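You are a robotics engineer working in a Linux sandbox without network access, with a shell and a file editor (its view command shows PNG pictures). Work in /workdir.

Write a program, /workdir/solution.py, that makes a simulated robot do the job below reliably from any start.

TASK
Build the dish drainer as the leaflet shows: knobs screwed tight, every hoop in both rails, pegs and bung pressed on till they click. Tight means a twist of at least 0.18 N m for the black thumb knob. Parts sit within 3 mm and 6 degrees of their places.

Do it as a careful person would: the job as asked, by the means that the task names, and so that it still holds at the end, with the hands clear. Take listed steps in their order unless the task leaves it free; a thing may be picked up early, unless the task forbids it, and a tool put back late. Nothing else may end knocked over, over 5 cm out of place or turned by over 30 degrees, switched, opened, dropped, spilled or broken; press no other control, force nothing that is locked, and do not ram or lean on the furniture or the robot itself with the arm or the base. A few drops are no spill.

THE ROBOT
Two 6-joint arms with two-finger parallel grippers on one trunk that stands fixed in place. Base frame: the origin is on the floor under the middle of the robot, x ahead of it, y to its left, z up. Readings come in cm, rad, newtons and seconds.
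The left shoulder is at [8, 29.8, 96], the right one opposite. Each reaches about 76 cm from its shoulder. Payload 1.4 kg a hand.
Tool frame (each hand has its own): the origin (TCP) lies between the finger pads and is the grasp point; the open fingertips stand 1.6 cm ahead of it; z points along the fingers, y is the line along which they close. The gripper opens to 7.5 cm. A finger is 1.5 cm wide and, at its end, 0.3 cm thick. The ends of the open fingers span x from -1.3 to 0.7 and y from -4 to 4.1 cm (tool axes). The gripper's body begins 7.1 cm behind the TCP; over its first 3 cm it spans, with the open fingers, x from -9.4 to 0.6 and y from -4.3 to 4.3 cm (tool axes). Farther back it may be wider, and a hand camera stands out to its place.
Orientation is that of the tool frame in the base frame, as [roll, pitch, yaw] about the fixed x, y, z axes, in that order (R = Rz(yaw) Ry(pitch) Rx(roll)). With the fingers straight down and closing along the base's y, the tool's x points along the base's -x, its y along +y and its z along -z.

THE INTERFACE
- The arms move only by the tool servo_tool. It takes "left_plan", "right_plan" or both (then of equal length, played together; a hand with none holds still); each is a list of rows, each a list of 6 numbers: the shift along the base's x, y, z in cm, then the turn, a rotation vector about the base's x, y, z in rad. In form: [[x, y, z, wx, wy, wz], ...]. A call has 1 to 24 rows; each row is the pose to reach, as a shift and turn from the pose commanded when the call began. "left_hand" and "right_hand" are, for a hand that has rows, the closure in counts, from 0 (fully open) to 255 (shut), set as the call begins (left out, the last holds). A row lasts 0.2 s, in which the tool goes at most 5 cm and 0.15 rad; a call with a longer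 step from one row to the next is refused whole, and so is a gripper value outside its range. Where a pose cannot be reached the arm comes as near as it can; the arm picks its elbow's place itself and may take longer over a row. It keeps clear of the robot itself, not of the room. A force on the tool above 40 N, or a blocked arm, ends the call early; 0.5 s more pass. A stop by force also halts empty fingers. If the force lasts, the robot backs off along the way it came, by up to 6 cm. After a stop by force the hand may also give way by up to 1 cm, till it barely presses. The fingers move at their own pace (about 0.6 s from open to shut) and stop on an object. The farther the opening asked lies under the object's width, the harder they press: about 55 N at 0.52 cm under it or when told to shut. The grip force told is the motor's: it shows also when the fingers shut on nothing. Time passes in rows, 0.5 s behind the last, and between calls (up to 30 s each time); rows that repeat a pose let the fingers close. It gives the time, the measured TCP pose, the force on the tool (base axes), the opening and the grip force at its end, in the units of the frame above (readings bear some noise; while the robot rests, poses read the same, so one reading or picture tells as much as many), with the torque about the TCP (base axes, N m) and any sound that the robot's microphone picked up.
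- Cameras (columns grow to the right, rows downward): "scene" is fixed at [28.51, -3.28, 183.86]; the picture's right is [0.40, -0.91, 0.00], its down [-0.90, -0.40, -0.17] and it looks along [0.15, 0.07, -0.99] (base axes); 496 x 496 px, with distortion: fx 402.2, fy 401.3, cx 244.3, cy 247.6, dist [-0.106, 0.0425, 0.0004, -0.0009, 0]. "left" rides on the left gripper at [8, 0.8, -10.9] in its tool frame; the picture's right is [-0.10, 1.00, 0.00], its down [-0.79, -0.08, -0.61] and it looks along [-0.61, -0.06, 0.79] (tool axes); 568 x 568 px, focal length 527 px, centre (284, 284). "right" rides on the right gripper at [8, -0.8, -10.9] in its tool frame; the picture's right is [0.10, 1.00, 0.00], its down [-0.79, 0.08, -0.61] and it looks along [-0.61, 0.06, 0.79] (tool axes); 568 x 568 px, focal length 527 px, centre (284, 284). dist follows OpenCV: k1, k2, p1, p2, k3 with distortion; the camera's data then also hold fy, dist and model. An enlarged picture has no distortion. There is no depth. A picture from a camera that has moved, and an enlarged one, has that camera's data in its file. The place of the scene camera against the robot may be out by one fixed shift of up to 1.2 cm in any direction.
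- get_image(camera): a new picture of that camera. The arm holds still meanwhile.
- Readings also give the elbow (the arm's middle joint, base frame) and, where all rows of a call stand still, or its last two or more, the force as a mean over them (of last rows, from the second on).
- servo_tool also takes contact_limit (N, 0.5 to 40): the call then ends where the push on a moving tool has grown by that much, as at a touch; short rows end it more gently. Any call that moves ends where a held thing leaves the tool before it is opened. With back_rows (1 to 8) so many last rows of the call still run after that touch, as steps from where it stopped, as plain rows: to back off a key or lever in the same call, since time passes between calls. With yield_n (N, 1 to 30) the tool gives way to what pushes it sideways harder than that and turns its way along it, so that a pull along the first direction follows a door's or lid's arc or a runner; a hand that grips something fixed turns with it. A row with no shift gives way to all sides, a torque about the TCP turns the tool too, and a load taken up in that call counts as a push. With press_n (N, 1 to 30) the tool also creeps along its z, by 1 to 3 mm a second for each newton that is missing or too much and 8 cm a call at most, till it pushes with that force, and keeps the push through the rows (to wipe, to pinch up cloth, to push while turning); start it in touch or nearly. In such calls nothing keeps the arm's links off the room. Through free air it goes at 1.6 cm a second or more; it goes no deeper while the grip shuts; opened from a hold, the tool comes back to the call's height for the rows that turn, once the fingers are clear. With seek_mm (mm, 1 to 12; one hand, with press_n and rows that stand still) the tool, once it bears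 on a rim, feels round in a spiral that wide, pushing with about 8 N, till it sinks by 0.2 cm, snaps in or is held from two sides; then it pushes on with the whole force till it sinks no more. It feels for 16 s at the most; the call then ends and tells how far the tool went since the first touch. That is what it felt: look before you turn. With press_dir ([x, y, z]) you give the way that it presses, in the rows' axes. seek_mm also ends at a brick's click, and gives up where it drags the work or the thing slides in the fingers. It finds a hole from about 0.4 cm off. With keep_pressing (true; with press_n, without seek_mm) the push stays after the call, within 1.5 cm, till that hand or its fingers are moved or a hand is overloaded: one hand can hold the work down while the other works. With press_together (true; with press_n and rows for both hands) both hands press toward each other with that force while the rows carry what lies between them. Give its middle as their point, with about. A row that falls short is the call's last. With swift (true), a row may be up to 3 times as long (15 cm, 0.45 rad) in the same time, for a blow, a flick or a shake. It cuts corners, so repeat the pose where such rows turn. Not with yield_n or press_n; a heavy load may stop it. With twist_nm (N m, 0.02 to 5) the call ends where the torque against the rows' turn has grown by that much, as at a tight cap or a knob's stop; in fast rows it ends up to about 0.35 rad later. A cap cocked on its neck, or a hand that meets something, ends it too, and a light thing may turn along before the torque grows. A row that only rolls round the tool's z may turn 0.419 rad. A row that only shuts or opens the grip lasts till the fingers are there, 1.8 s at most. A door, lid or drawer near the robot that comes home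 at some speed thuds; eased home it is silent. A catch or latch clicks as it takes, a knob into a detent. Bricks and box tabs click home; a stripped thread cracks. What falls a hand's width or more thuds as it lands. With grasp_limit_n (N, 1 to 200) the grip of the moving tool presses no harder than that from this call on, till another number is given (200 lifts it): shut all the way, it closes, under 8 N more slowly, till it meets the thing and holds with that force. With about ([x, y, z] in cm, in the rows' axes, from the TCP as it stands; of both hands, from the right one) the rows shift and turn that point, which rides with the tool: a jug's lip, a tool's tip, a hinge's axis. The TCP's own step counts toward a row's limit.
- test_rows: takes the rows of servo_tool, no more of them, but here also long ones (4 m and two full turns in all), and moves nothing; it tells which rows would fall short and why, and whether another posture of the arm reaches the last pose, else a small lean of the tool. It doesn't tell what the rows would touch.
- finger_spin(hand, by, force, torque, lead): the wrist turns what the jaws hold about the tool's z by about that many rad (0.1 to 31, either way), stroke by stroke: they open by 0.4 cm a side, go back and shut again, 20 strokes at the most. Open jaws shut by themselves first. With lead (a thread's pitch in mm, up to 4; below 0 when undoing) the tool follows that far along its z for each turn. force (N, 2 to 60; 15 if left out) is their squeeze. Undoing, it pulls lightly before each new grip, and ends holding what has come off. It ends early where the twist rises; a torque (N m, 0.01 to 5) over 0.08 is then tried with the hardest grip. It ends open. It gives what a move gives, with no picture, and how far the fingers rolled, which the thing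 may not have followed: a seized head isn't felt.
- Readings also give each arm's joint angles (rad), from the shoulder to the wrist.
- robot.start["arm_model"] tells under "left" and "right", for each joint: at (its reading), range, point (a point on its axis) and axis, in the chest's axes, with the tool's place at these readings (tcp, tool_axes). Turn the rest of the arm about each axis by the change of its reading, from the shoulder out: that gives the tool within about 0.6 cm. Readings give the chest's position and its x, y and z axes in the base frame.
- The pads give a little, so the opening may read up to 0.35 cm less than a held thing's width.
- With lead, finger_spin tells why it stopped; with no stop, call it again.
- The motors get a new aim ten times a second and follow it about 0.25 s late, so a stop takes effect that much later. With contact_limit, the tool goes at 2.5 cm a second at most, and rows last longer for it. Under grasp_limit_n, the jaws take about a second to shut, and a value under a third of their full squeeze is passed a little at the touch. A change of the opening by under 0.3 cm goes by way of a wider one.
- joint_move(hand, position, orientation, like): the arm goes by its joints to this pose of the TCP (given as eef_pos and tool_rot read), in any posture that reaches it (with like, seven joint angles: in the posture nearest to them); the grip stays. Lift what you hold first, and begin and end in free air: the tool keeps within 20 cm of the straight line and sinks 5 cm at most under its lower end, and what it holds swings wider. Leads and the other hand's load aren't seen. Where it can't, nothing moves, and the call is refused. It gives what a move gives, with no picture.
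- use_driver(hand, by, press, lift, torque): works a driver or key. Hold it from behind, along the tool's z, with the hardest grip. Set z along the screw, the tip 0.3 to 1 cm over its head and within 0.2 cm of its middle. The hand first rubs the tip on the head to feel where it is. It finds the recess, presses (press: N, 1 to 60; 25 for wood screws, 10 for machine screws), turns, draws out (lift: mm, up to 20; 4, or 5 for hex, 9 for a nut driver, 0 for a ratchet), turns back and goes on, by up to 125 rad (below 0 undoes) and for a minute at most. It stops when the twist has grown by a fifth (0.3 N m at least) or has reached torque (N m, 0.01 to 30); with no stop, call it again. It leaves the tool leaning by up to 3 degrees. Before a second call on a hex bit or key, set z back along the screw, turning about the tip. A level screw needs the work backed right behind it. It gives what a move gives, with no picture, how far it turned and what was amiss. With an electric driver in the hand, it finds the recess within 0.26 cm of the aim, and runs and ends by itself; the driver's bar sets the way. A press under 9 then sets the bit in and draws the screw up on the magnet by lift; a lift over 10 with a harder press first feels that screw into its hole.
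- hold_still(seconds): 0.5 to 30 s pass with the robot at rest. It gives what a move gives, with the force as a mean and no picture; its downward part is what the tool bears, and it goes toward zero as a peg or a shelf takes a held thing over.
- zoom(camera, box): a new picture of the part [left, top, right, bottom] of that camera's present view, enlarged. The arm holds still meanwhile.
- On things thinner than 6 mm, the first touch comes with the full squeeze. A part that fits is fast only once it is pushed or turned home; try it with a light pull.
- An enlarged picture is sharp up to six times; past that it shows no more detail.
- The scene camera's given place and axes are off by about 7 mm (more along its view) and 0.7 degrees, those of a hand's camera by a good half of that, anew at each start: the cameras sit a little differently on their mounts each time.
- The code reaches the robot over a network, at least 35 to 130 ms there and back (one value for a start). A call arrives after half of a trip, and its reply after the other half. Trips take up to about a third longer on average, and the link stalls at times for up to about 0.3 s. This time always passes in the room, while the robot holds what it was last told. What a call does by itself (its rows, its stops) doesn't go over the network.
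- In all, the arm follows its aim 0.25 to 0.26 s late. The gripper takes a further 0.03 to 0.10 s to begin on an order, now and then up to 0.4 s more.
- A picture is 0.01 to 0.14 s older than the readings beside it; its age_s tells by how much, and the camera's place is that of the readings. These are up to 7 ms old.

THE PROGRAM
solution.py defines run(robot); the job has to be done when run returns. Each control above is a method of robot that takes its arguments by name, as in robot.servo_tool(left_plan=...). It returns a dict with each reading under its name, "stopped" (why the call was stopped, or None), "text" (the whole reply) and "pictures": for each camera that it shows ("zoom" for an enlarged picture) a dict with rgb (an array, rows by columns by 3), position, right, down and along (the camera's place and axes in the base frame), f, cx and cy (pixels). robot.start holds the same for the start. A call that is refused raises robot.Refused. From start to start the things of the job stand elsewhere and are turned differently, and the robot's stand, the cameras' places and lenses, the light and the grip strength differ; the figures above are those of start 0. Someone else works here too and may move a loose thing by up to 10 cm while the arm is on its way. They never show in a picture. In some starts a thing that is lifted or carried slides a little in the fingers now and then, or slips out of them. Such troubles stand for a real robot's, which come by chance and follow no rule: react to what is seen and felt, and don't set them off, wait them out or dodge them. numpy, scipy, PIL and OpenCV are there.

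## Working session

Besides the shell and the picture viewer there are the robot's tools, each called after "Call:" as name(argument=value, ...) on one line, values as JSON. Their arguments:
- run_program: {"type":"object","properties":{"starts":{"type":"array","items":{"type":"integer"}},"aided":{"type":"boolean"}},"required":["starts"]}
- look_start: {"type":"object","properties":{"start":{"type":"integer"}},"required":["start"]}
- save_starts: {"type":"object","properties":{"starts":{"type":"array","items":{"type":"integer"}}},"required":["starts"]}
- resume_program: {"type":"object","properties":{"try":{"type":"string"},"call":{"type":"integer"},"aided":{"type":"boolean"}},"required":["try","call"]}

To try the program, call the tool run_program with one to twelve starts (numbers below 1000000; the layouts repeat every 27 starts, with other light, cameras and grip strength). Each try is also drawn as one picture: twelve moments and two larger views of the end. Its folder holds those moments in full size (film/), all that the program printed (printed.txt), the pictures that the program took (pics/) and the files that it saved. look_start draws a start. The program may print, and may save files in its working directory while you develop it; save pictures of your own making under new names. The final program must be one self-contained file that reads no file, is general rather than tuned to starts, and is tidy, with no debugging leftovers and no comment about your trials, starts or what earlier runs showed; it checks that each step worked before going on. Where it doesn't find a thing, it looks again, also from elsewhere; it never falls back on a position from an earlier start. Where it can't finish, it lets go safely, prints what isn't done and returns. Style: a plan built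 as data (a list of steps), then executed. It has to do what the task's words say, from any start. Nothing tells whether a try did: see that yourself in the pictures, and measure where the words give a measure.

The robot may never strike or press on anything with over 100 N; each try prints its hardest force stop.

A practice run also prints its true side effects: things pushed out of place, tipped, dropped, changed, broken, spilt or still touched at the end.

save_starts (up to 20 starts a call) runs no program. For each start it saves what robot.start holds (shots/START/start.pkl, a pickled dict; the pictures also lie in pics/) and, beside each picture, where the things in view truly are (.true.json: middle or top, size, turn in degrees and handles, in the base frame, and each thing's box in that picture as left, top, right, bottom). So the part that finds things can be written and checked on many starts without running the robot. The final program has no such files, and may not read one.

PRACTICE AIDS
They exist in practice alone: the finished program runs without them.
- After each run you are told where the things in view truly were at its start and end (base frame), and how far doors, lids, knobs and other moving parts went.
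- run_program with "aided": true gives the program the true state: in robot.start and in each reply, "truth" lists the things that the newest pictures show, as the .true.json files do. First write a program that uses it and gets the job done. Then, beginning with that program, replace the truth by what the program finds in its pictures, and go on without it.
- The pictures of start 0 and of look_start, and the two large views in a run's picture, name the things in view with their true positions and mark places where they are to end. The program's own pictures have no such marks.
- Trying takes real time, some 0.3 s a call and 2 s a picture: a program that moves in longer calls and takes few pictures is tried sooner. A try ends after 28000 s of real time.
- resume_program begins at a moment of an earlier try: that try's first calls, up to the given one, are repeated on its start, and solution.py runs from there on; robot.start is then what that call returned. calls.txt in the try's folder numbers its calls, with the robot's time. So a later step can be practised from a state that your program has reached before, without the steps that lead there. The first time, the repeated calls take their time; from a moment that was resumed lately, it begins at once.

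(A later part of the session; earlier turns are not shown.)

```bash
cd /workdir; cat src/d_arm.py
```

```text
# ---------------------------------------------------------------- arms

OPEN = 7.5
STIFFNESS = np.array([80, 80, 80, 10, 10, 10]) * 100.0  # N cm per rad
FRICTION = np.array([2, 6, -6, 10, 5, 10]) / 1000  # rad by which each joint trails its order

# What calibration finds, and how large each error may be expected to be.
OFFSETS, SAG, FOOT, TIP, MOUNT = np.split(np.arange(24), [6, 12, 15, 18])
ERROR_SIZES = np.repeat([3 * DEG, 1 * DEG, 1.5, 0.6, 0.35, 0.5 * DEG], [6, 6, 3, 3, 3, 3])


class Trouble(Exception):
    """Something did not go as planned; the step may be tried again."""


class Link:
    """The robot and its newest readings."""

    def __init__(self, robot):
        self.robot = robot
        self.readings = robot.start

    def call(self, name, **arguments):
        try:
            reply = getattr(self.robot, name)(**arguments)
        except self.robot.Refused as refusal:
            raise Trouble(f"{name} was refused: {refusal}") from None
        if "left_eef_pos" in reply:
            self.readings = reply
        return reply

    def picture(self, camera, box=None):
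        if box is None:
            return self.call("get_image", camera=camera)["pictures"][camera]
        return self.call("zoom", camera=camera, box=box)["pictures"]["zoom"]


class Chain:
    """An arm's links. Its angles count from the upright, stretched arm."""

    AXES = (Z, Y, Y, Y, X, Z)

    def __init__(self, model, chest):
        at, limits, points, axes = (np.delete(model[key], 2, axis=0)
                                    for key in ("at", "range", "point", "axis"))
        points = points + chest
        tool = pose(np.add(model["tcp"], chest), np.transpose(model["tool_axes"]))
        wrist = points[5] + axes[5] * ((points[4] - points[5]) @ axes[5])
        self.foot = np.r_[points[0, :2], points[1, 2]]
        self.lengths = norm(np.diff([self.foot, *points[1:4], wrist], axis=0), axis=1)
        self.steps = [self.foot, *(self.lengths[:, None] * [X, Z, Z, Z]), np.zeros(3)]
        self.to_tool = (tool[:3, 3] - wrist) @ tool[:3, :3]
        q = self.angles(tool)
        signs = np.sign((self.joint_axes(self.frames(q)) * axes).sum(1))
        self.limits = np.sort(q[:, None] + signs[:, None] * (limits - at[:, None]))
        self.limits[2, 0] = 0.3

    def frames(self, q):
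        """The frame behind each joint, then the tool's."""
        found = [np.eye(4)]
        for step, axis, value in zip(self.steps, self.AXES, q):
            found.append(found[-1] @ pose(step, rot(axis * value)))
        return np.array(found[1:] + [found[-1] @ pose(self.to_tool)])

    def tool(self, q):
        return self.frames(q)[-1]

    def joint_axes(self, frames):
        return np.einsum("kij,kj->ki", frames[:6, :3, :3], self.AXES)

    def torques(self, q, point, force):
        """What a force at a point of the tool does to each joint."""
        frames = self.frames(q)
        levers = apply(frames[-1], point) - frames[:6, :3, 3]
        return (np.cross(levers, force) * self.joint_axes(frames)).sum(1)

    def angles(self, tool):
        out, upper, fore, last = self.lengths
        x, y, z = tool[:3, 3] - tool[:3, :3] @ self.to_tool - self.foot
        heading = math.atan2(y, x)
        R = rot(-Z * heading) @ tool[:3, :3]
        slope = math.atan2(R[0, 2], R[2, 2]) % (2 * np.pi)
        r, z = math.hypot(x, y) - out - last * math.sin(slope), z - last * math.cos(slope)
        cosine = (r * r + z * z - upper ** 2 - fore ** 2) / (2 * upper * fore)
        elbow = math.acos(max(-1, min(1, cosine)))
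        shoulder = math.atan2(r, z) - math.atan2(fore * math.sin(elbow), upper + fore * math.cos(elbow))
        return np.array([heading, shoulder, elbow, slope - shoulder - elbow,
                         math.atan2(-R[1, 2], math.hypot(R[1, 0], R[1, 1])), math.atan2(R[1, 0], R[1, 1])])

    def room(self, q):
        """How far the nearest joint is from its limit."""
        return min((q - self.limits[:, 0]).min(), (self.limits[:, 1] - q).min())


class Arm:
    """One arm, driven in true poses: its calibration stands between them and the readings."""

    def __init__(self, link, side):
        start = link.robot.start
        self.link, self.side = link, side
        self.chain = Chain(start["arm_model"][side], start["chest position"])
        self.order = self.reading
        self.given_mount = inv(self.reading) @ camera_of(start["pictures"][side])
        self.errors = np.zeros(len(ERROR_SIZES))
        self.sightings = []
        self.balance = np.ones(3)
        self.held = self.grip = None
        self.hold = np.eye(4)

    def read(self, name):
        return np.array(self.link.readings[f"{self.side}_{name}"])

    @property
    def reading(self):
        return pose(self.read("eef_pos"), Rotation.from_euler("xyz", self.read("tool_rot")).as_matrix())

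    @property
    def opening(self):
        return max(float(self.read("gripper_width")), 0.0)

    @property
    def tool(self):
        return self.corrected(self.reading, self.errors)

    @property
    def aim(self):
        return self.corrected(self.order, self.errors)

    def joint_errors(self, q, errors):
        return errors[OFFSETS] + errors[SAG] * self.chain.torques(q, (-4, 0, -12), -Z / 30)

    def corrected(self, reading, errors):
        q = self.chain.angles(reading)
        return pose(errors[FOOT]) @ self.chain.tool(q + self.joint_errors(q, errors)) @ pose(errors[TIP])

    def uncorrected(self, tool):
        true = q = self.angles(tool)
        for _ in range(2):
            q = true - self.joint_errors(q, self.errors)
        return self.chain.tool(q)

    def angles(self, tool):
        return self.chain.angles(pose(-self.errors[FOOT]) @ tool @ pose(-self.errors[TIP]))

    def placed(self, q):
        return pose(self.errors[FOOT]) @ self.chain.tool(q) @ pose(self.errors[TIP])

    def frames(self, tool):
        return pose(self.errors[FOOT]) @ self.chain.frames(self.angles(tool))

    def room(self, tool):
        q = self.angles(tool)
        return min(self.chain.room(q), self.chain.room(q - self.errors[OFFSETS]))

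    @property
    def mount(self):
        return changed(self.given_mount, self.errors[MOUNT])

    def view(self, picture):
        tool = self.tool
        return View(picture, tool @ self.mount, hand_shape(round(self.opening, 1)).bodies(tool, 0.12), self.balance)

    def foresight(self, tool):
        """What the camera would take in from a pose, with the hand open."""
        blank = self.link.robot.start["pictures"][self.side]
        return View(blank, tool @ self.mount, hand_shape(OPEN).bodies(tool, 0.6))

    def look(self):
        return self.view(self.link.picture(self.side))

    def note(self, reading, camera, information, slack):
        """Keeps where the camera was found: in the room or, with no reading, on the hand."""
        doubt = np.linalg.inv(information + 1e-2 * np.eye(6))
        doubt += np.diag(np.repeat([slack, 2 * slack * DEG], 3) ** 2)
        self.sightings.append((reading, camera, np.linalg.inv(np.linalg.cholesky(doubt))))

    def calibrate(self):
        """Fits the errors to all sightings; returns how far off each of them is left."""
        def misses(scaled):
            errors = scaled * ERROR_SIZES
            mount = changed(self.given_mount, errors[MOUNT])
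            return np.concatenate([scaled] + [
                weight @ change(camera, mount if reading is None else self.corrected(reading, errors) @ mount)
                for reading, camera, weight in self.sightings])

        result = least_squares(misses, self.errors / ERROR_SIZES + 1e-2, loss="soft_l1", f_scale=2,
                               max_nfev=25, ftol=1e-4)
        self.errors = result.x * ERROR_SIZES
        return norm(result.fun[len(ERROR_SIZES):].reshape(-1, 6), axis=1)

    def play(self, poses, rest=0, **options):
        """Moves through true poses, one row each where the speed limits allow it."""
        orders = [self.order]
        for tool in poses:
            orders += between(orders[-1], self.uncorrected(tool), 4.8, 0.145)
        orders = orders[1:] + orders[-1:] * rest
        for first in range(0, len(orders), 24):
            batch = orders[first:first + 24]
            options[f"{self.side}_plan"] = [change(self.order, T).tolist() for T in batch]
            reply = self.link.call("servo_tool", **options)
            self.order = batch[-1]
            if reply["stopped"] or "short" in reply["text"]:
                self.order = self.reading
                raise Trouble(f"the {self.side} arm was stopped: {reply['stopped'] or 'out of reach'}")

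    def line(self, tool, pace=1.5, rest=0):
        self.play(between(self.aim, tool, pace, 0.1), rest)

    def bent(self, tool, angles):
        return self.placed(self.angles(tool) + angles)

    def pushing(self, tool, force, point=(0, 0, 0)):
        """The order under which the soft arm, held at a pose, bears on a point with a force."""
        return self.bent(tool, self.chain.torques(self.angles(tool), point, force) / STIFFNESS)

    def quivering(self, poses):
        """The same path with the joints kept at the edge of their friction, so that they follow it."""
        return [self.bent(tool, FRICTION * side) for tool in poses for side in (1, 1, -1, -1)] + poses[-1:]

    def creep(self, tool, pace):
        self.play(self.quivering(between(self.aim, tool, pace, pace / 10) + [tool]))

    def settle(self, tool):
        """Goes straight to a pose and swings out there, so that friction leaves no lag."""
        swings = [self.bent(tool, np.sign(FRICTION) * (-1) ** k * (8 - k) / 500) for k in range(9) for _ in range(2)]
        self.play(between(self.aim, tool, 1.0, 0.07) + swings, rest=2)
        miss = change(self.order, self.reading)
        self.order = changed(self.order, miss * (1.0 if norm(miss[:3]) > 0.2 else 0.6))

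    def set_opening(self, opening, force=200):
        counts = int(np.clip(round(255 * (1 - opening / OPEN)), 0, 255))
        self.play([], rest=6, grasp_limit_n=force, **{f"{self.side}_hand": counts})
```

```bash
cd /workdir; cat src/e_bench.py
```

```text
# ---------------------------------------------------------------- the bench

MAT_THICKNESS = 0.7
TALLEST = 11.5
STOCK = {STAND: 1, RAIL: 2, DIVIDER: 1, PEG: 3, BUNG: 1, CUP: 1, KNOB: 4, HOOP: 6}


class Match(namedtuple("Match", "likeness pose view")):
    def __gt__(self, other):
        return self.likeness > other.likeness


class Thing:
    def __init__(self, shape, T):
        self.shape, self.pose = shape, T
        self.mounted = False
        self.leaning = False


@lru_cache(maxsize=64)
def whole_hand(opening):
    return Shape(hand_shape(opening).solids + [WRIST, CAMERA])


class Bench:
    """What is known of the table, and how the arms get about over it."""

    def __init__(self, robot):
        self.link = Link(robot)
        self.arms = [Arm(self.link, side) for side in ("left", "right")]
        self.things = []
        self.furniture = {"platform": block((-30, 17), (-44, 44), (0, 90)),
                          "trunk": block((-30, 11), (-37, 37), (0, 101))}
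        self.lots = np.random.default_rng(0)
        self.mat = self.table = self.area = None
        self.base = None
        self.scene_error = np.eye(4)
        self.scene_balance = np.ones(3)
        self.whole_scene = None

    def gap(self, shape, T, ignore=(), enough=3.0):
        """The least room between a shape and what is on and round the table."""
        skin = apply(T, shape.skin)
        least = min(enough, *(solid.distance(skin).min() for solid in self.furniture.values()))
        low, high = skin.min(0) - least, skin.max(0) + least
        back = inv(T)
        for thing in self.things:
            if least <= 0 or thing in ignore:
                continue
            at = thing.pose[:3, 3]
            if norm(at - np.clip(at, low, high)) > thing.shape.radius:
                continue
            points = apply(back @ thing.pose, thing.shape.skin)
            for solid in shape.solids:
                near = (abs(points - solid.middle) < solid.half + least).all(1)
                if near.any():
                    least = min(least, solid.distance(points[near]).min())
        return least

    def floor_gap(self, shape, T):
        if self.mat is None:
            return np.inf
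        skin = apply(T, shape.skin)
        return (skin - self.on_ground(skin))[:, 2].min()

    def arm_gap(self, arm, tool):
        moving = [(whole_hand(round(arm.opening, 1)), tool), (WRIST_MOTORS, arm.frames(tool)[3])]
        if arm.held:
            moving.append((arm.held.shape, tool @ arm.hold))
        return min(min(self.gap(*each, [arm.held]), self.floor_gap(*each)) for each in moving)

    def travel(self, arm, goal, rest=3):
        """Goes to a pose by the lowest way that is clear."""
        def lifted(tool, height):
            q = arm.angles(raised(tool, max(height - tool[2, 3], 0)))
            limits = arm.chain.limits + [0.06, -0.06]
            return np.clip(np.clip(q, *limits.T), *(limits.T + arm.errors[OFFSETS]))

        def path(corners):
            poses = []
            for a, b in zip(corners, corners[1:]):
                count = int((abs(b - a) / [0.07, 0.08, 0.1, 0.1, 0.1, 0.12]).max()) + 1
                poses += [arm.placed(q) for q in np.linspace(a, b, count + 1)[1:]]
            return poses

        start = arm.aim
        wanted = min(2.5, self.arm_gap(arm, start), self.arm_gap(arm, goal)) - 0.3
        ways = []
        for rise in (0, 3, 6, 10, 14, 20, 28):
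            height = min(start[2, 3], goal[2, 3]) + rise
            poses = path([arm.angles(start), lifted(start, height), lifted(goal, height), arm.angles(goal)])
            ways.append((min(self.arm_gap(arm, tool) for tool in poses), poses))
            if ways[-1][0] >= wanted:
                break
        least, poses = max(ways, key=lambda way: way[0])
        if least < min(wanted, 0.5):
            raise Trouble(f"the {arm.side} arm has no clear way")
        arm.play(poses, rest)

    def park(self, arm):
        home = pose(arm.chain.foot + arm.errors[FOOT] + [16, 0, 8], downward(0, 20))
        if norm(change(arm.aim, home)) > 0.5:
            self.travel(arm, home, rest=0)

    def scene_view(self, points=None):
        """An enlarged picture from the fixed camera, of some points or of all it sees."""
        size = len(self.link.robot.start["pictures"]["scene"]["rgb"])
        box = [0, 0, size, size] if points is None else self.whole_scene.box_round(points)
        picture = self.link.picture("scene", box)
        bodies = []
        for arm in self.arms:
            bodies += whole_hand(round(arm.opening, 1)).bodies(arm.tool, 2.0)
            bodies += [(LINK, T, 1.0) for T in arm.frames(arm.tool)[1:3]]
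        return View(picture, self.scene_error @ camera_of(picture), bodies, self.scene_balance)

    def find_base(self):
        view = self.whole_scene = self.scene_view()
        places = np.array(list(itertools.product(range(30, 80), range(-35, 35), (70, 75, 80))), float)
        stances = [turn(Z * yaw * DEG) for yaw in range(0, 360, 5)]
        fits = [fit(BASE, T, [view], (1, 1, 3, 0.7, 0.7, 3)) for T in search(BASE, view, stances, places, 0.7)]
        rough = max(fits, key=lambda found: found.support).pose
        view = self.scene_view(apply(rough, circle(HALF_LENGTH + 4, 0)))
        fits = [fit(BASE, rough @ turn(Z * yaw), [view], (0.6, 0.6, 1.5, 0.5, 0.5, 1)) for yaw in (0, np.pi)]
        found = max(fits, key=lambda found: found.support)
        if found.support < 0.35:
            raise Trouble("the base is not to be seen")
        self.scene_balance = self.scene_balance * view.whitening(apply(found.pose, WHITE_FLOOR))
        level = turn(swing(found.pose[:3, 2], Z), found.pose[:3, 3])
        self.scene_error = level @ self.scene_error
        self.base = Thing(BASE, level @ found.pose)
        self.things = [self.base]
        self.whole_scene = self.scene_view()
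        x, _, z = self.base.pose[:3, 3]
        self.furniture["unseen"] = block((18, 150), (-150, 150), (0, z + TALLEST))
        self.furniture["leaflet"] = block((x + 14, 150), (-150, 150), (0, z + 35))

    def viewpoints(self, arm, targets, distance, count, lean=1.0):
        """Clear poses, drawn by lot, from which the hand camera faces one of the targets."""
        found = []
        for _ in range(40 * count):
            axes = downward(*self.lots.uniform((-110, -30, -30), (110, 40, 30)) * lean)
            target = targets[self.lots.integers(len(targets))]
            tool = pose(target - axes @ apply(arm.mount, distance * unit(Z - 0.15 * Y)), axes)
            if arm.room(tool) > 0.15 and self.arm_gap(arm, tool) > 2.5:
                found.append(tool)
            if len(found) == count:
                break
        return found

    def calibrate(self, arm):
        """Finds the errors of an arm's readings by looking at the base from many sides."""
        base, used = self.base.pose, [np.zeros(6)]
        arm.sightings = []
        for k in range(20):
            first = len(used) == 1
            targets = apply(base, [(0, 0, 0)] if first else [(0, y, 0) for y in (-13, -8, 0, 8, 13)])
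            options = self.viewpoints(arm, targets, 42 if first else (34, 38, 31)[k % 3], 25, 0.4 if first else 1)
            if not options:
                continue
            tool = max(options, key=lambda T: norm((arm.angles(T) - used) * [2, 1, 1, 1, 2, 1], axis=1).min())
            arm.set_opening((OPEN, 2.5, 5.0, 1.0)[k % 4])
            self.travel(arm, tool)
            picture = self.link.picture(arm.side)
            in_hand = View(picture, arm.mount)
            found = fit(hand_shape(round(arm.opening, 2)), np.eye(4), [in_hand],
                        np.full(6, 0.3 if first else 0.08), frame=pose(in_hand.eye))
            if found.support > 0.5:
                arm.note(None, inv(found.pose) @ in_hand.camera, found.information, 0.05)
                arm.calibrate()
            view = arm.view(picture)
            doubt = np.array([1, 1, 1, 2, 2, 2]) * max(1.2 - 0.2 * len(used), 0.3)
            guesses = [base]
            if len(used) < 4:
                places = base[:3, 3] + list(itertools.product(range(-10, 11), range(-10, 11), (-4, -2, 0, 2, 4)))
                stances = [pose(rotation=rot(Z * yaw * DEG) @ base[:3, :3]) for yaw in range(-9, 10, 3)]
                guesses += search(BASE, view, stances, places, 0.7)
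            fits = [fit(BASE, T, [view], doubt, frame=pose(view.eye)) for T in guesses]
            fits = [fit(BASE, found.pose, [view], doubt / 2, frame=pose(view.eye)) for found in fits]
            found = max(fits, key=lambda found: (found.support - 0.2) * found.count)
            if found.support > 0.45:
                arm.note(arm.reading, base @ inv(found.pose) @ view.camera, found.information, 0.06)
                used.append(arm.angles(tool))
                if first:
                    arm.balance = arm.balance * view.whitening(apply(found.pose, WHITE_FLOOR))
                if (arm.calibrate() < 6)[[s[0] is not None for s in arm.sightings]].sum() >= 12:
                    break
        else:
            raise Trouble(f"the {arm.side} arm could not be calibrated")
        arm.set_opening(OPEN)

    def shift_base(self, T):
        """Takes a new pose for the base and for all that is mounted on it."""
        motion = T @ inv(self.base.pose)
        for thing in self.things:
            if thing.mounted or thing is self.base:
                thing.pose = motion @ thing.pose

    def level_base(self):
        T = self.base.pose
        self.shift_base(pose([*T[:2, 3], self.table + MAT_THICKNESS], rot(Z * math.atan2(T[1, 0], T[0, 0]))))

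    def assembly(self):
        """The base with its rails, and the bodies that may hide them."""
        members = [self.base] + [rail for rail in self.all_of(RAIL) if rail.mounted]
        shape = Assembly([(thing.shape, inv(self.base.pose) @ thing.pose) for thing in members])
        return shape, self.bodies(*members)

    def refind_base(self, view):
        """Looks for the base anywhere near its last place; tells whether it was there."""
        self.level_base()
        shape, bodies = self.assembly()
        T = self.base.pose
        stances = [pose(rotation=rot(Z * yaw * DEG) @ T[:3, :3]) for yaw in range(-24, 25, 2)]
        fits = [fit(shape, guess, [view], (0.5, 0.5, 0.15, 0.2, 0.2, 1.5), bodies)
                for guess in search(shape, view, stances, grid(T[:3, 3], 12, 12, 0.6), 0.5)]
        found = max(fits, key=lambda found: (found.support - 0.2) * found.count)
        if found.support > 0.45:
            self.shift_base(found.pose)
            self.level_base()
        return found.support > 0.45

    def find_fixture(self, shape, places, rotation=np.eye(3)):
        view = self.whole_scene
        stances = [pose(rotation=rot(Z * yaw * DEG) @ rotation) for yaw in range(-30, 31, 2)]
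        fits = [fit(shape, T, [view], (1, 1, 1e-3, 1e-3, 1e-3, 2)) for T in search(shape, view, stances, places, 0.8)]
        return max(fits, key=lambda found: found.support)

    def find_mat(self):
        """Takes the table, and the walls round it, from where the mat lies."""
        base = self.base.pose
        found = self.find_fixture(MAT, grid(base[:3, 3], 20, 25, 1.0), base[:3, :3])
        if found.support < 0.4:
            raise Trouble("the mat is not to be seen")
        self.table = base[2, 3] - MAT_THICKNESS
        self.mat = Solid(apply(found.pose, MAT.solids[0].points))
        (near, right, _), (far, left, _) = self.mat.points.min(0), self.mat.points.max(0)
        self.furniture["wall"] = block((-50, 150), (right - 99, right - 18), (0, 200))
        self.area = np.array([(near - 4, right - 19), (far + 18, left + 19)])

    def find_leaflet(self):
        behind = np.r_[self.mat.points[:, 0].max() + 9, self.mat.middle[1], self.table]
        found = self.find_fixture(LEAFLET, grid(behind, 10, 40, 1.0))
        if found.support > 0.4:
            self.furniture["leaflet"] = Solid(apply(found.pose, LEAFLET.solids[0].points))

    def inside_mat(self, points):
        return -self.mat.distance(np.c_[points[:, :2], np.full(len(points), self.table - 20)])

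    def on_ground(self, points):
        """The points brought down onto the table, the mat or the base."""
        z = self.table + MAT_THICKNESS * (self.inside_mat(points) > 0)
        in_base = (abs(apply(inv(self.base.pose), points)[:, :2]) < (HALF_WIDTH, HALF_LENGTH)).all(1)
        return np.c_[points[:, :2], np.where(in_base, self.base.pose[2, 3] + FLOOR, z)]

    def bodies(self, *but):
        return [(self.furniture["leaflet"], np.eye(4), 0.5)] + [
            body for thing in self.things if thing not in but
            for body in thing.shape.bodies(thing.pose, -0.15 if thing is self.base else 0.15)]

    def in_sight(self, view, points, bodies):
        return view.shows(points) & ~hidden(view.eye, points, view.hidden_by + bodies)

    def match(self, part, guess, view, bodies, slack, lean=0.02):
        """Fits a part to a view; the likeness, from 0 to 1, counts outline and colour.

        Shifting or turning may move the part's sides by slack, and tilting by lean.
        """
        if self.in_sight(view, apply(guess, part.inner), bodies).mean() < 0.2:
            return Match(0.0, guess, view)
        turns = np.array([lean, lean, slack]) / np.sqrt(guess[:3, :3] ** 2 @ part.leverage ** 2) / DEG
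        found = fit(part, guess, [view], (slack, slack, min(slack, 0.3), *turns), bodies,
                    pose(apply(guess, part.middle)))
        inner = apply(found.pose, part.inner)
        seen = self.in_sight(view, inner, bodies)
        coloured = view.has_colour(part.colour, inner)[seen].sum() / max(seen.sum(), 1)
        likeness = found.support * min(coloured / 0.85, 1) * min(seen.mean() / 0.45, 0.8 + 0.2 * seen.mean())
        usual = guess[2, :3] @ part.rests[0][2, :3] > 0.8
        return Match(likeness * (1.0 if usual else 0.95), found.pose, view)

    def spot(self, part, view, places, bodies, keep=4, lean=0.02):
        """The best matches for a part at rest on one of the places."""
        places = self.on_ground(places)
        places = places[((places[:, :2] > self.area[0]) & (places[:, :2] < self.area[1])).all(1)]
        middles = [places + apply(rest, part.middle) for rest in part.rests]
        places = places[np.any([view.has_colour(part.colour, middle) for middle in middles], axis=0)]
        places = places[self.in_sight(view, places + apply(part.rests[0], part.middle), bodies)]
        if not len(places):
            return []
        slack = 0.3 + part.radius / 80
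        guesses = search(part, view, part.stances(2 * slack), places, slack, keep)
        return [self.match(part, guess, view, bodies, slack, lean) for guess in guesses]

    def all_of(self, part):
        return [thing for thing in self.things if thing.shape is part]

    def missing(self):
        return [part for part, count in STOCK.items() if len(self.all_of(part)) < count]

    def vacant(self, part, T):
        """Whether a part could be there without passing through a known thing."""
        inner = apply(T, part.inner)
        inside = [solid.distance(apply(inv(at), inner)) < 0 for solid, at, _ in self.bodies()]
        return np.any(inside, axis=0).mean() < 0.15

    def take_stock(self, views, leads, bar):
        """Adds the missing things that the newest view and one from elsewhere agree on."""
        places = grid(np.r_[self.area.mean(0), self.table], *np.ptp(self.area, axis=0) / 2, 0.5)

        def agreement(matches):
            best = max(matches)
            others = [m.likeness for m in matches if norm(m.view.eye - best.view.eye) > 8]
            return min(best.likeness, max(others, default=0) + 0.1)

        for part in STOCK:
            if part not in self.missing() or not (part is STAND or self.all_of(STAND) or part.radius < 11):
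                continue
            bodies = self.bodies()
            for matches in leads[part]:
                matches.append(self.match(part, max(matches).pose, views[-1], bodies, 0.4, 0.2))
            for new in self.spot(part, views[-1], places, bodies, 3 + 2 * STOCK[part], 0.2):
                if new.likeness > 0.4 and self.vacant(part, new.pose):
                    leads[part].append([new] + [self.match(part, new.pose, view, bodies, 0.4, 0.2) for view in views[:-1]])
            for matches in sorted(leads[part], key=agreement, reverse=True):
                T = max(matches, key=lambda m: m.likeness - norm(m.view.eye - m.pose[:3, 3]) / 300).pose
                if agreement(matches) > bar and part in self.missing() and self.vacant(part, T):
                    self.things.append(Thing(part, T))
                    if part is STAND:
                        self.things += [Thing(HOOP, T @ slot) for slot in STAND_SLOTS]

    def sweep(self, near):
        """Views of the table, first from the fixed camera, then by hand wherever least was seen."""
        cells = grid(np.r_[self.area.mean(0), self.table + 2], *np.ptp(self.area, axis=0) / 2, 3.0)
        cells = cells[self.furniture["leaflet"].distance(cells) > 0]
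        if near is None:
            away = np.maximum(-self.inside_mat(cells), 0)
            tiles = grid(np.r_[self.mat.middle[:2] + [4, 0], self.table], 14, 42, 28)
        else:
            away = np.maximum(norm(cells[:, :2] - near[:2], axis=1) - 8, 0)
            tiles = [np.r_[near[:2], self.table]]
        weights = 1 / (1 + (away / 6) ** 2)
        for middle in tiles:
            yield self.scene_view(middle + circle(24, 3))
        while True:
            options = []
            for arm in self.arms:
                targets = self.lots.choice(cells, 40, p=weights / weights.sum())
                for tool in self.viewpoints(arm, targets, self.lots.uniform(32, 44), 12):
                    blank = arm.foresight(tool)
                    shown = blank.shows(cells, 30) & self.in_sight(blank, cells, self.bodies())
                    options.append((shown * np.minimum(48 / norm(cells - blank.eye, axis=1), 1) ** 3, arm, tool))
            shown, arm, tool = max(options, key=lambda option: option[0] @ weights)
            weights = weights * (1 - 0.8 * shown)
            self.call_on(arm)
            self.travel(arm, tool)
            yield arm.look()

    def survey(self, near=None):
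        """Looks round, from above all things, until nothing is missing."""
        self.call_on(None)
        self.furniture["unseen"] = block((18, 150), (-150, 150), (0, self.table + TALLEST))
        views, leads = [], {part: [] for part in STOCK}
        try:
            for view in itertools.islice(self.sweep(near), 30):
                views.append(view)
                self.take_stock(views, leads, max(0.74 - 0.012 * len(views), 0.45))
                view.cues.clear()
                if not self.missing():
                    return
        finally:
            del self.furniture["unseen"]
        raise Trouble(f"a {self.missing()[0].name} is not to be found")

    def call_on(self, arm):
        """Gets every other arm out of the way."""
        self.furniture.pop("idle hand", None)
        for other in self.arms:
            if other is not arm:
                self.park(other)
            if arm not in (other, None):
                self.furniture["idle hand"] = Solid(apply(other.tool, whole_hand(OPEN).skin[::7]))
```

```bash
cd /workdir; cat src/f_handling.py; cat exp/x4.py; cat dev/harness.py; cat build.py
```

```text
# ---------------------------------------------------------------- handling

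HOVER = 4.5
Move = namedtuple("Move", "cost arm grip opening start end")


class Handler(Bench):
    """Looks at loose things closely, picks them up and puts them down."""

    def nearest_arm(self, point):
        return min(self.arms, key=lambda arm: norm(point[:2] - arm.chain.foot[:2]))

    def loose(self, part=None):
        return [thing for thing in self.things if thing.shape not in (BASE, STAND)
                and not thing.mounted and part in (None, thing.shape)]

    def close_view(self, points, distance, bodies):
        """A slanting view from a hand that shows as much of the points as may be."""
        middle = points.mean(0)
        arm = self.nearest_arm(middle)
        self.call_on(arm)
        if arm.opening < OPEN - 0.3:
            arm.set_opening(OPEN)

        def merit(tool):
            view = arm.foresight(tool)
            shown = (view.shows(points, 25) & self.in_sight(view, points, bodies)).mean()
            slant = min(angle(view.eye - middle, Z), 50 * DEG)
            return 3 * shown + slant - 0.15 * norm(arm.angles(tool) - arm.angles(arm.aim))

        for farther in (0, 5, 10, 20):
            options = self.viewpoints(arm, [middle], distance + farther, 20)
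            if options:
                self.travel(arm, max(options, key=merit))
                return arm.look()
        raise Trouble("there is no place to look from")

    def lose(self, thing):
        """Forgets where a thing was, looks for it afresh and ends the present attempt."""
        self.things.remove(thing)
        self.survey(apply(thing.pose, thing.shape.middle))
        raise Trouble(f"the {thing.shape.name} was not where it had been")

    def examine(self, thing):
        """Finds out just how a thing lies."""
        part, bodies = thing.shape, self.bodies(thing)
        view = self.close_view(apply(thing.pose, part.inner), 20 + 1.2 * part.radius, bodies)
        middle = apply(thing.pose, part.middle)
        resting = self.spot(part, view, grid(middle, 2.5, 2.5, 0.3), bodies, 8)
        best = max(resting, default=Match(0.0, thing.pose, view))
        leaning = [self.match(part, thing.pose, view, bodies, 0.3, 0.15)]
        if max(best, *leaning).likeness < 0.75:
            for guess, axis in itertools.product((best.pose, thing.pose), circle(1, 0, count=6)):
                tilt = turn(axis * min(0.55 / part.leverage[0], 0.45), apply(guess, part.middle))
                leaning.append(self.match(part, tilt @ guess, view, bodies, 0.3, 0.2))
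        leaning.append(self.match(part, max(leaning).pose, view, bodies, 0.1, 0.1))
        thing.leaning = max(leaning).likeness > best.likeness + 0.06
        best = max(leaning) if thing.leaning else best
        if best.likeness < 0.4:
            self.lose(thing)
        thing.pose = best.pose

    def track(self, thing, view, slack):
        """Follows a thing as the hand comes nearer."""
        lean = slack / 2 if thing.leaning else 0.015
        found = self.match(thing.shape, thing.pose, view, self.bodies(thing), slack, lean)
        if found.likeness < 0.25:
            raise Trouble(f"the {thing.shape.name} has moved")
        thing.pose = found.pose

    def reach(self, arm, grip, poses, opening, rise=HOVER, ignore=()):
        """Of some poses of a part, the one where a grip is easiest, and its cost."""
        hand, options = whole_hand(round(opening, 1)), []
        for T in poses:
            tool = T @ grip.tool
            if tool[2, 2] < -0.25 and arm.room(tool) > 0.06:
                room = min(arm.room(tool), arm.room(raised(tool, rise)))
                if room > 0.06:
                    options.append((0.3 / room + 0.2 * abs(arm.angles(tool)[5]), T, tool))
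        best = (np.inf, None)
        for cost, T, tool in sorted(options, key=lambda option: option[0]):
            if cost < best[0] - 0.3 and self.floor_gap(hand, tool) > 0.1:
                gap = min(self.gap(hand, raised(tool, h), ignore) for h in (0, 1.5, 3, HOVER))
                if gap > 0.25 and cost + 1 / gap < best[0]:
                    best = (cost + 1 / gap, T)
        return best

    def plan_move(self, thing, ends, grips, rise=HOVER):
        """The best arm and grip to take a thing to one of some poses, or None."""
        part, best = thing.shape, None
        sunk = 0 if part is HOOP and thing.leaning else self.floor_gap(part, thing.pose)
        starts = part.alike(raised(thing.pose, -np.clip(sunk, -0.4, 0.2)))
        for grip, arm in itertools.product(sorted(grips, key=lambda grip: grip.cost), self.arms):
            if best and grip.cost > best.cost - 2:
                break
            for spare in (2.0, 1.0):
                opening = min(grip.width + spare, OPEN)
                cost, start = self.reach(arm, grip, starts, opening)
                if start is not None:
                    more, end = self.reach(arm, grip, ends, grip.width + 1.0, rise, [thing])
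                    if end is not None and (not best or grip.cost + cost + more < best.cost):
                        start = pose(thing.pose[:3, 3], start[:3, :3])
                        best = Move(grip.cost + cost + more, arm, grip, opening, start, end)
                    break
        return best

    def pick(self, thing, move):
        arm, grip = move.arm, move.grip
        thing.pose = move.start
        self.call_on(arm)
        arm.set_opening(move.opening)
        self.travel(arm, raised(thing.pose @ grip.tool, HOVER))
        self.track(thing, arm.look(), 0.25)
        tool = thing.pose @ grip.tool
        arm.play([raised(tool, HOVER)] * 2 + between(raised(tool, HOVER), raised(tool, 0.3), 0.5), rest=3)
        self.track(thing, arm.look(), 0.1)
        arm.creep(thing.pose @ grip.tool, 0.2)
        arm.set_opening(0)
        if abs(arm.opening - grip.width + 0.1) > 0.3:
            raise Trouble(f"the fingers missed the {thing.shape.name}")
        hold = inv(arm.tool) @ thing.pose
        point = apply(hold, grip.point)
        hold = pose(-Y * point[1]) @ turn(swing((hold @ grip.tool)[:3, 1], Y), point) @ hold
        arm.held, arm.hold, arm.grip = thing, hold, grip
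        if thing.shape is HOOP:
            arm.creep(raised(arm.tool, 2.5), 0.3)
        arm.line(raised(tool, HOVER), 0.8)

    def check_hold(self, arm, view):
        """Measures where the held thing is in the fingers."""
        thing, tool = arm.held, arm.tool
        if arm.opening < arm.grip.width - 0.4:
            raise Trouble(f"the {thing.shape.name} has slipped out")
        frame = tool @ pose(apply(arm.hold, arm.grip.point))
        sway = 8 if thing.shape is HOOP else 1
        spread = np.array([0.04, 0.02, 0.04, 0.1 * sway, 0.4, 0.1])
        fits = [fit(thing.shape, tool @ arm.hold, [view], spread * wide, self.bodies(thing), frame)
                for wide in (1, [8, 1, 8, 4, 12, 2])]
        slid = fits[1].support > fits[0].support + 0.08
        found = fits[int(slid)]
        if found.support < 0.3:
            raise Trouble(f"the {thing.shape.name} is not seen in the fingers")
        thing.pose, arm.hold = found.pose, inv(tool) @ found.pose

    def let_go(self, arm):
        thing = arm.held
        thing.pose = arm.tool @ arm.hold
        arm.held = None
        arm.set_opening(min(arm.grip.width + 1.0, OPEN))
        arm.creep(raised(arm.aim, 1.5), 0.5)
        arm.line(raised(arm.aim, HOVER - 1.5))

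    def put_down(self, arm, end):
        part = arm.held.shape
        self.travel(arm, raised(end @ inv(arm.hold), 3.0))
        self.check_hold(arm, arm.look())
        tool = end @ inv(arm.hold)
        arm.line(raised(tool, 0.6), 0.6)
        arm.creep(raised(tool, -0.15 if part.radius < 12 else -0.25), 0.25)
        self.let_go(arm)

    def free_places(self, thing, rotation, near, lane):
        """Places with room round them, nearest first: for each, the poses that fit there."""
        part = thing.shape
        front, right = self.mat.points[:, :2].min(0) - [0, 15]
        back, left = self.mat.points[:, :2].max(0) + [0, 16]
        places = self.on_ground(grid(np.r_[self.area.mean(0), 0], *np.ptp(self.area, axis=0) / 2, 1.5))
        standing = part.standing(rotation)
        footprint = apply(standing, part.inner[::len(part.inner) // 30 + 1] / 0.75 - part.middle / 3)
        footprint = (footprint[:, None] + circle(1.0, 0, count=4)).reshape(-1, 3)
        taken = []
        for place in places[np.argsort(norm(places[:, :2] - near[:2], axis=1))]:
            if any(norm(place - other) < 4 for other in taken):
                continue
            poses = []
            for yaw in range(0, 360, 15):
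                spot = pose(place, rot(Z * yaw * DEG))
                under = self.on_ground(apply(spot, footprint))
                if ((under[:, 2] == place[2]).all() and (under[:, :2] > (front, right)).all()
                        and (under[:, :2] < (back, left)).all()
                        and all(solid.distance(under).min() > 0 for solid in lane)
                        and self.gap(part, spot @ standing, [thing]) > 2.2):
                    poses.append(spot @ standing)
            if poses:
                taken.append(place)
                yield poses

    def set_aside(self, thing, near, lane=()):
        """Moves a thing to a free place, upright if that can be done, else a step toward it."""
        part = thing.shape
        tilt = angle(thing.pose[:3, 2], Z)
        rests = [rest[:3, :3] for rest in part.rests]
        if tilt > 1 and part in (KNOB, BUNG):
            rests[1:1] = [rot(Y * lean * DEG) for lean in (8, -8, 16, -16)]
        if tilt > 2.4:
            rests[-1:-1] = [rests[-2].T]
        for rotation in rests:
            for ends in itertools.islice(self.free_places(thing, rotation, near, lane), 10):
                move = self.plan_move(thing, ends, part.grips)
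                if move:
                    self.pick(thing, move)
                    self.put_down(move.arm, move.end)
                    return
        raise Trouble(f"the {part.name} cannot be gripped where it lies")

    def lane(self, goal):
        """The room that the base sweeps on its way to a place, with room for the fingers."""
        rim = apply(self.base.pose, block((-HALF_WIDTH - 2, HALF_WIDTH + 2), (-HALF_LENGTH - 2, HALF_LENGTH + 2), (-2, 20)).points)
        return Solid(np.r_[rim, rim + goal - self.base.pose[:3, 3]])

    def in_lane(self, lane, things):
        return [thing for thing in things if lane.distance(apply(thing.pose, thing.shape.points)).min() < 0]

    def working_place(self):
        """Where the base should stand so that a hand can turn straight above each stud."""
        base = self.base.pose
        front = self.mat.points[:, 0].min()

        def cost(goal):
            way, lane = goal - base[:3, 3], self.lane(goal)
            studs = apply(base, [(*stud, 0) for stud in STUDS]) + way
            far = max(min(norm((stud - arm.frames(arm.aim)[0, :3, 3])[:2]) for arm in self.arms) for stud in studs)
            overhang = max(front - (goal[0] - HALF_WIDTH), 0)
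            return (max(far - 43.5, 0) ** 2 + 0.3 * overhang ** 2 + 0.15 * norm(way)
                    + len(self.in_lane(lane, self.loose())) + 99 * len(self.in_lane(lane, self.all_of(STAND))))

        return min(grid(base[:3, 3] - 10 * X, 12, 18, 1.0), key=cost)

    def pull_base(self, goal):
        """Slides the base by its rim, held where the pull runs through its middle."""
        base = self.base.pose
        way = goal - base[:3, 3]
        half = np.array([HALF_WIDTH, HALF_LENGTH]) - 0.2
        point = (way @ base[:3, :3])[:2]
        across = np.argmax(abs(point) / half)
        point *= half[across] / abs(point[across])
        options = []
        for aside, yaw, roll, arm in itertools.product((0, -2, 2, -4, 4), (0, 180), (0, -7, 7), self.arms):
            at = point.copy()
            at[1 - across] = np.clip(at[1 - across] + aside, 3 - half[1 - across], half[1 - across] - 3)
            for grip in pinches((*at, RIM - 0.4), 0.4, 0.25, abs(aside) + abs(roll), yaw + 90 - 90 * across, roll)[22:27]:
                cost, _ = self.reach(arm, grip, [base], 2.4)
                options.append((cost + grip.cost, arm, grip))
        cost, arm, grip = min(options, key=lambda option: option[0])
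        if cost == np.inf:
            raise Trouble("the rim of the base is out of reach")
        self.call_on(arm)
        arm.set_opening(2.4)
        self.travel(arm, raised(base @ grip.tool, HOVER))
        self.track_base(arm.look(), grip.point, 3.0)
        tool = self.base.pose @ grip.tool
        arm.line(raised(tool, 0.5), 0.7)
        arm.creep(tool, 0.25)
        arm.set_opening(0)
        if not 0.15 < arm.opening < 0.8:
            raise Trouble("the fingers missed the rim")
        end = pose(way) @ tool
        for force in (3, 4.5, 6, 8):
            left = (end[:3, 3] - arm.tool[:3, 3]) @ unit(way)
            if left > 0.6:
                path = between(pose(-left * unit(way)) @ end, end, 0.6)
                arm.play([arm.pushing(T, force * unit(way)) for T in path], rest=2)
        arm.line(arm.tool, 0.6)
        self.shift_base(pose((arm.tool - tool)[:3, 3]) @ self.base.pose)
        self.level_base()
        arm.set_opening(2.0)
        arm.line(raised(arm.aim, HOVER))

    def track_base(self, view, point, doubt=1.0):
        """Measures the base against the hand, most exactly round a point of the base."""
        shape, bodies = self.assembly()
        base = self.base.pose
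        about = apply(base, point)
        guess = turn(swing(base[:3, 2], Z), about) @ base
        spread = np.array([0.12 * doubt, 0.12 * doubt, 0.08 + 0.04 * doubt, 0.2, 0.2, 0.3 * doubt])
        found = fit(shape, guess, [view], spread, bodies, pose(about))
        if found.support > 0.4:
            self.shift_base(found.pose)
        elif doubt < 6:
            self.track_base(view, point, 6.0)
        else:
            raise Trouble("the base has moved")

    def check_base(self):
        """Finds the base again, by hand or else with the fixed camera."""
        for _ in range(2):
            if self.refind_base(self.close_view(apply(self.base.pose, BASE.skin[::9]), 38, [])):
                return
            self.call_on(None)
            self.refind_base(self.scene_view(apply(self.base.pose, circle(32, 0))))
        raise Trouble("the base is not to be found")

    def bring_base_near(self):
        goal = self.working_place()
        lane = self.lane(goal)
        while blocking := self.in_lane(lane, self.loose()):
            thing = max(blocking, key=lambda thing: apply(thing.pose, thing.shape.points)[:, 2].max())
            self.examine(thing)
            middle = apply(thing.pose, thing.shape.middle)
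            foot = self.nearest_arm(middle).chain.foot
            self.set_aside(thing, foot + 34 * X, [lane])
        for _ in range(3):
            if norm(goal - self.base.pose[:3, 3]) > 1.5:
                self.pull_base(goal)
                self.check_base()


def run(robot):
    b=Handler(robot)
    b.furniture["unseen"] = block((18, 150), (-150, 150), (0, 88))
    b.call_on(None)
    b.find_base();b.find_mat();b.find_leaflet()
    for a in b.arms:
        b.call_on(a);b.calibrate(a)
    b.survey();b.link.call('hold_still',seconds=.5);checkpoint(b)
    b.bring_base_near();b.link.call('hold_still',seconds=.5);checkpoint(b)

# ================= DEV HARNESS
import pickle as _pk, sys as _sys, time as _time, traceback as _tb
np.set_printoptions(suppress=True,precision=2,linewidth=200)
_D=dict(views=[],fits=[],calls=0,pics=0,log=open('log.txt','w'),moves=[],t=0)
def say(*a): print(f"[{_D['calls']} p{_D['pics']-1} {_D['t']:.0f}s]",*a,file=_D['log'],flush=True)
def _six(v): return np.asarray(v)*[1,1,1,57.3,57.3,57.3]
_call=Link.call
def _c(self,name,**k):
    r=_call(self,name,**k);_D['calls']+=1;_D['t']=r.get('time_s',_D['t'])
    for p in r.get('pictures',{}).values(): p['n']=_D['pics'];p['cam']=k.get('camera');_D['pics']+=1
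    if r['stopped'] or 'short' in r['text'] or 'sound' in r['text'] or name not in('servo_tool','get_image','zoom','hold_still'):
        say('REPLY',name,r['stopped'],[l for l in r['text'].split('\n') if not l.startswith(('left_','right_','chest','time_s')) and 'allow a turn' not in l])
    if 'left_eef_pos' in r: _D['moves'].append((_D['calls'],name,{a:b for a,b in k.items() if 'plan' not in a},{a:b for a,b in r.items() if a not in('pictures','text','truth')}))
    return r
Link.call=_c
_vinit=View.__init__
def _v(self,picture,camera,hidden_by=(),balance=1.):
    _vinit(self,picture,camera,hidden_by,balance);self.id=len(_D['views'])
    if 'n' not in picture: return
    _D['views'].append(dict({a:b for a,b in picture.items() if a!='rgb'},camera=camera,balance=balance,hidden=[(s.points if len(s.points)<60 else s.points[::3],T,m) for s,T,m in hidden_by]))
View.__init__=_v
_fit=fit
def _nm(shape): return getattr(shape,'name',None) or next((k for k,v in globals().items() if v is shape),type(shape).__name__)
def fit(shape,guess,views,spread,bodies=(),frame=None):
    f=_fit(shape,guess,views,spread,bodies,frame)
    _D['fits'].append(dict(shape=_nm(shape),guess=guess,views=[v.id for v in views],spread=spread,frame=frame,pose=f.pose,support=f.support,count=f.count,call=_D['calls'],by=_sys._getframe(1).f_code.co_name,info=f.information))
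    say(f"  fit#{len(_D['fits'])-1} {_D['fits'][-1]['by']} {_nm(shape)} s={f.support:.2f} n={f.count} at {f.pose[:3,3]} d={_six(change(guess,f.pose))}")
    return f
def _dump(): _pk.dump({k:_D[k] for k in _D if k!='log'},open('log.pkl','wb'))
def _fmt(a):
    if isinstance(a,Thing): return f"{_nm(a.shape)}@{a.pose[:3,3]} T{angle(a.pose[:3,2],Z)/DEG:.0f}"
    if isinstance(a,Arm): return a.side
    if isinstance(a,View): return f"v{a.id}"
    if isinstance(a,np.ndarray): return str(a[:3,3]) if a.shape==(4,4) else str(a) if a.size<7 else ''
    if isinstance(a,Move): return f"move({a.arm.side} c={a.cost:.1f} g={a.grip.cost:.2f} z0={(a.start@a.grip.tool)[:3,2]} to {a.end[:3,3]} x1={(a.end@a.grip.tool)[:3,0]})"
    if isinstance(a,(str,int,float)): return f"{a:.2f}" if isinstance(a,float) else str(a)
    return getattr(a,'name','')
def _wrap(cls,n):
    f=getattr(cls,n)
    def g(self,*a,**k):
        say(n.upper(),*map(_fmt,a))
        try: r=f(self,*a,**k)
        except Trouble as e:
            if not hasattr(e,'said'): e.said=1;say('TROUBLE in',n,e)
            raise
        if isinstance(r,(float,bool,np.bool_)): say('  ->',_fmt(r) or r)
        return r
    setattr(cls,n,g)
_top=globals().get('Builder',Handler)
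for _n in 'survey examine pick put_down let_go set_aside pull_base check_base lose mount align enter press screw recover inspect tighten'.split():
    if hasattr(_top,_n): _wrap(_top,_n)
_SH={_nm(s):s for s in [BASE,*STOCK]}
def checkpoint(b,name=''):
    s={k:v for k,v in b.__dict__.items() if k not in('link','arms','things','base','furniture','mat','whole_scene')}
    w=b.whole_scene;th=lambda t:dict(t.__dict__,shape=_nm(t.shape))
    st={k:v for k,v in b.link.robot.start.items() if k!='pictures'};st['pictures']={c:dict(p,rgb=p['rgb'].shape) for c,p in b.link.robot.start['pictures'].items()}
    _pk.dump(dict(s=s,start=st,arms=[{k:v for k,v in a.__dict__.items() if k in('order','given_mount','errors','balance','friction')} for a in b.arms],things=[th(t) for t in b.things],furn={k:v.points for k,v in b.furniture.items()},mat=b.mat.points,whole=(w.f,w.centre,w.raw.shape,w.camera),calls=_D['calls']),open(f"cp_{_D['calls']}.pkl",'wb'));say('CHECKPOINT',_D['calls'],name)
def restore(cls,robot,data):
    import base64;c=_pk.loads(base64.b64decode(data));now=robot.start;st=c['start']
    for p in st['pictures'].values(): p['rgb']=np.zeros(p['rgb'],np.uint8)
    class R:
        start=st
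        def __getattr__(s,n): return getattr(robot,n)
    b=cls(R());b.link.readings=now;b.__dict__.update(c['s']);b.things=[];_D['calls']=c['calls']
    if 'left_eef_pos' not in now: b.link.call('hold_still',seconds=.5)
    for a,d in zip(b.arms,c['arms']): a.__dict__.update(d)
    for d in c['things']: t=Thing(None,None);t.__dict__.update(d,shape=_SH[d['shape']]);b.things.append(t)
    b.base=b.things[0];b.furniture={k:Solid(v) for k,v in c['furn'].items()};b.mat=Solid(c['mat']);f,ce,sh,cam=c['whole']
    b.whole_scene=View(dict(rgb=np.zeros(sh,np.uint8),f=f,cx=ce[0]+.5,cy=ce[1]+.5),cam)
    return b
_run=run
def run(robot):
    t=_time.time()
    try: _run(robot)
    except Exception: _tb.print_exc(file=_sys.stdout)
    finally: print('calls',_D['calls'],'pics',_D['pics'],'sim',_D['t'],'real',round(_time.time()-t),'cpu',round(_time.process_time()));_dump()
import glob,sys
s=''.join(open(f).read() for f in sorted(glob.glob('/workdir/src/*.py')))
if sys.argv[1:]!=['final']:
    import base64
    s+=''.join('\n'+(f'STATE={base64.b64encode(open(f,"rb").read())}' if f.endswith('.pkl') else open(f).read()) for f in sys.argv[1:])+open('/workdir/dev/harness.py').read()
open('/workdir/solution.py','w').write(s.rstrip()+'\n');compile(s,'s','exec')
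```

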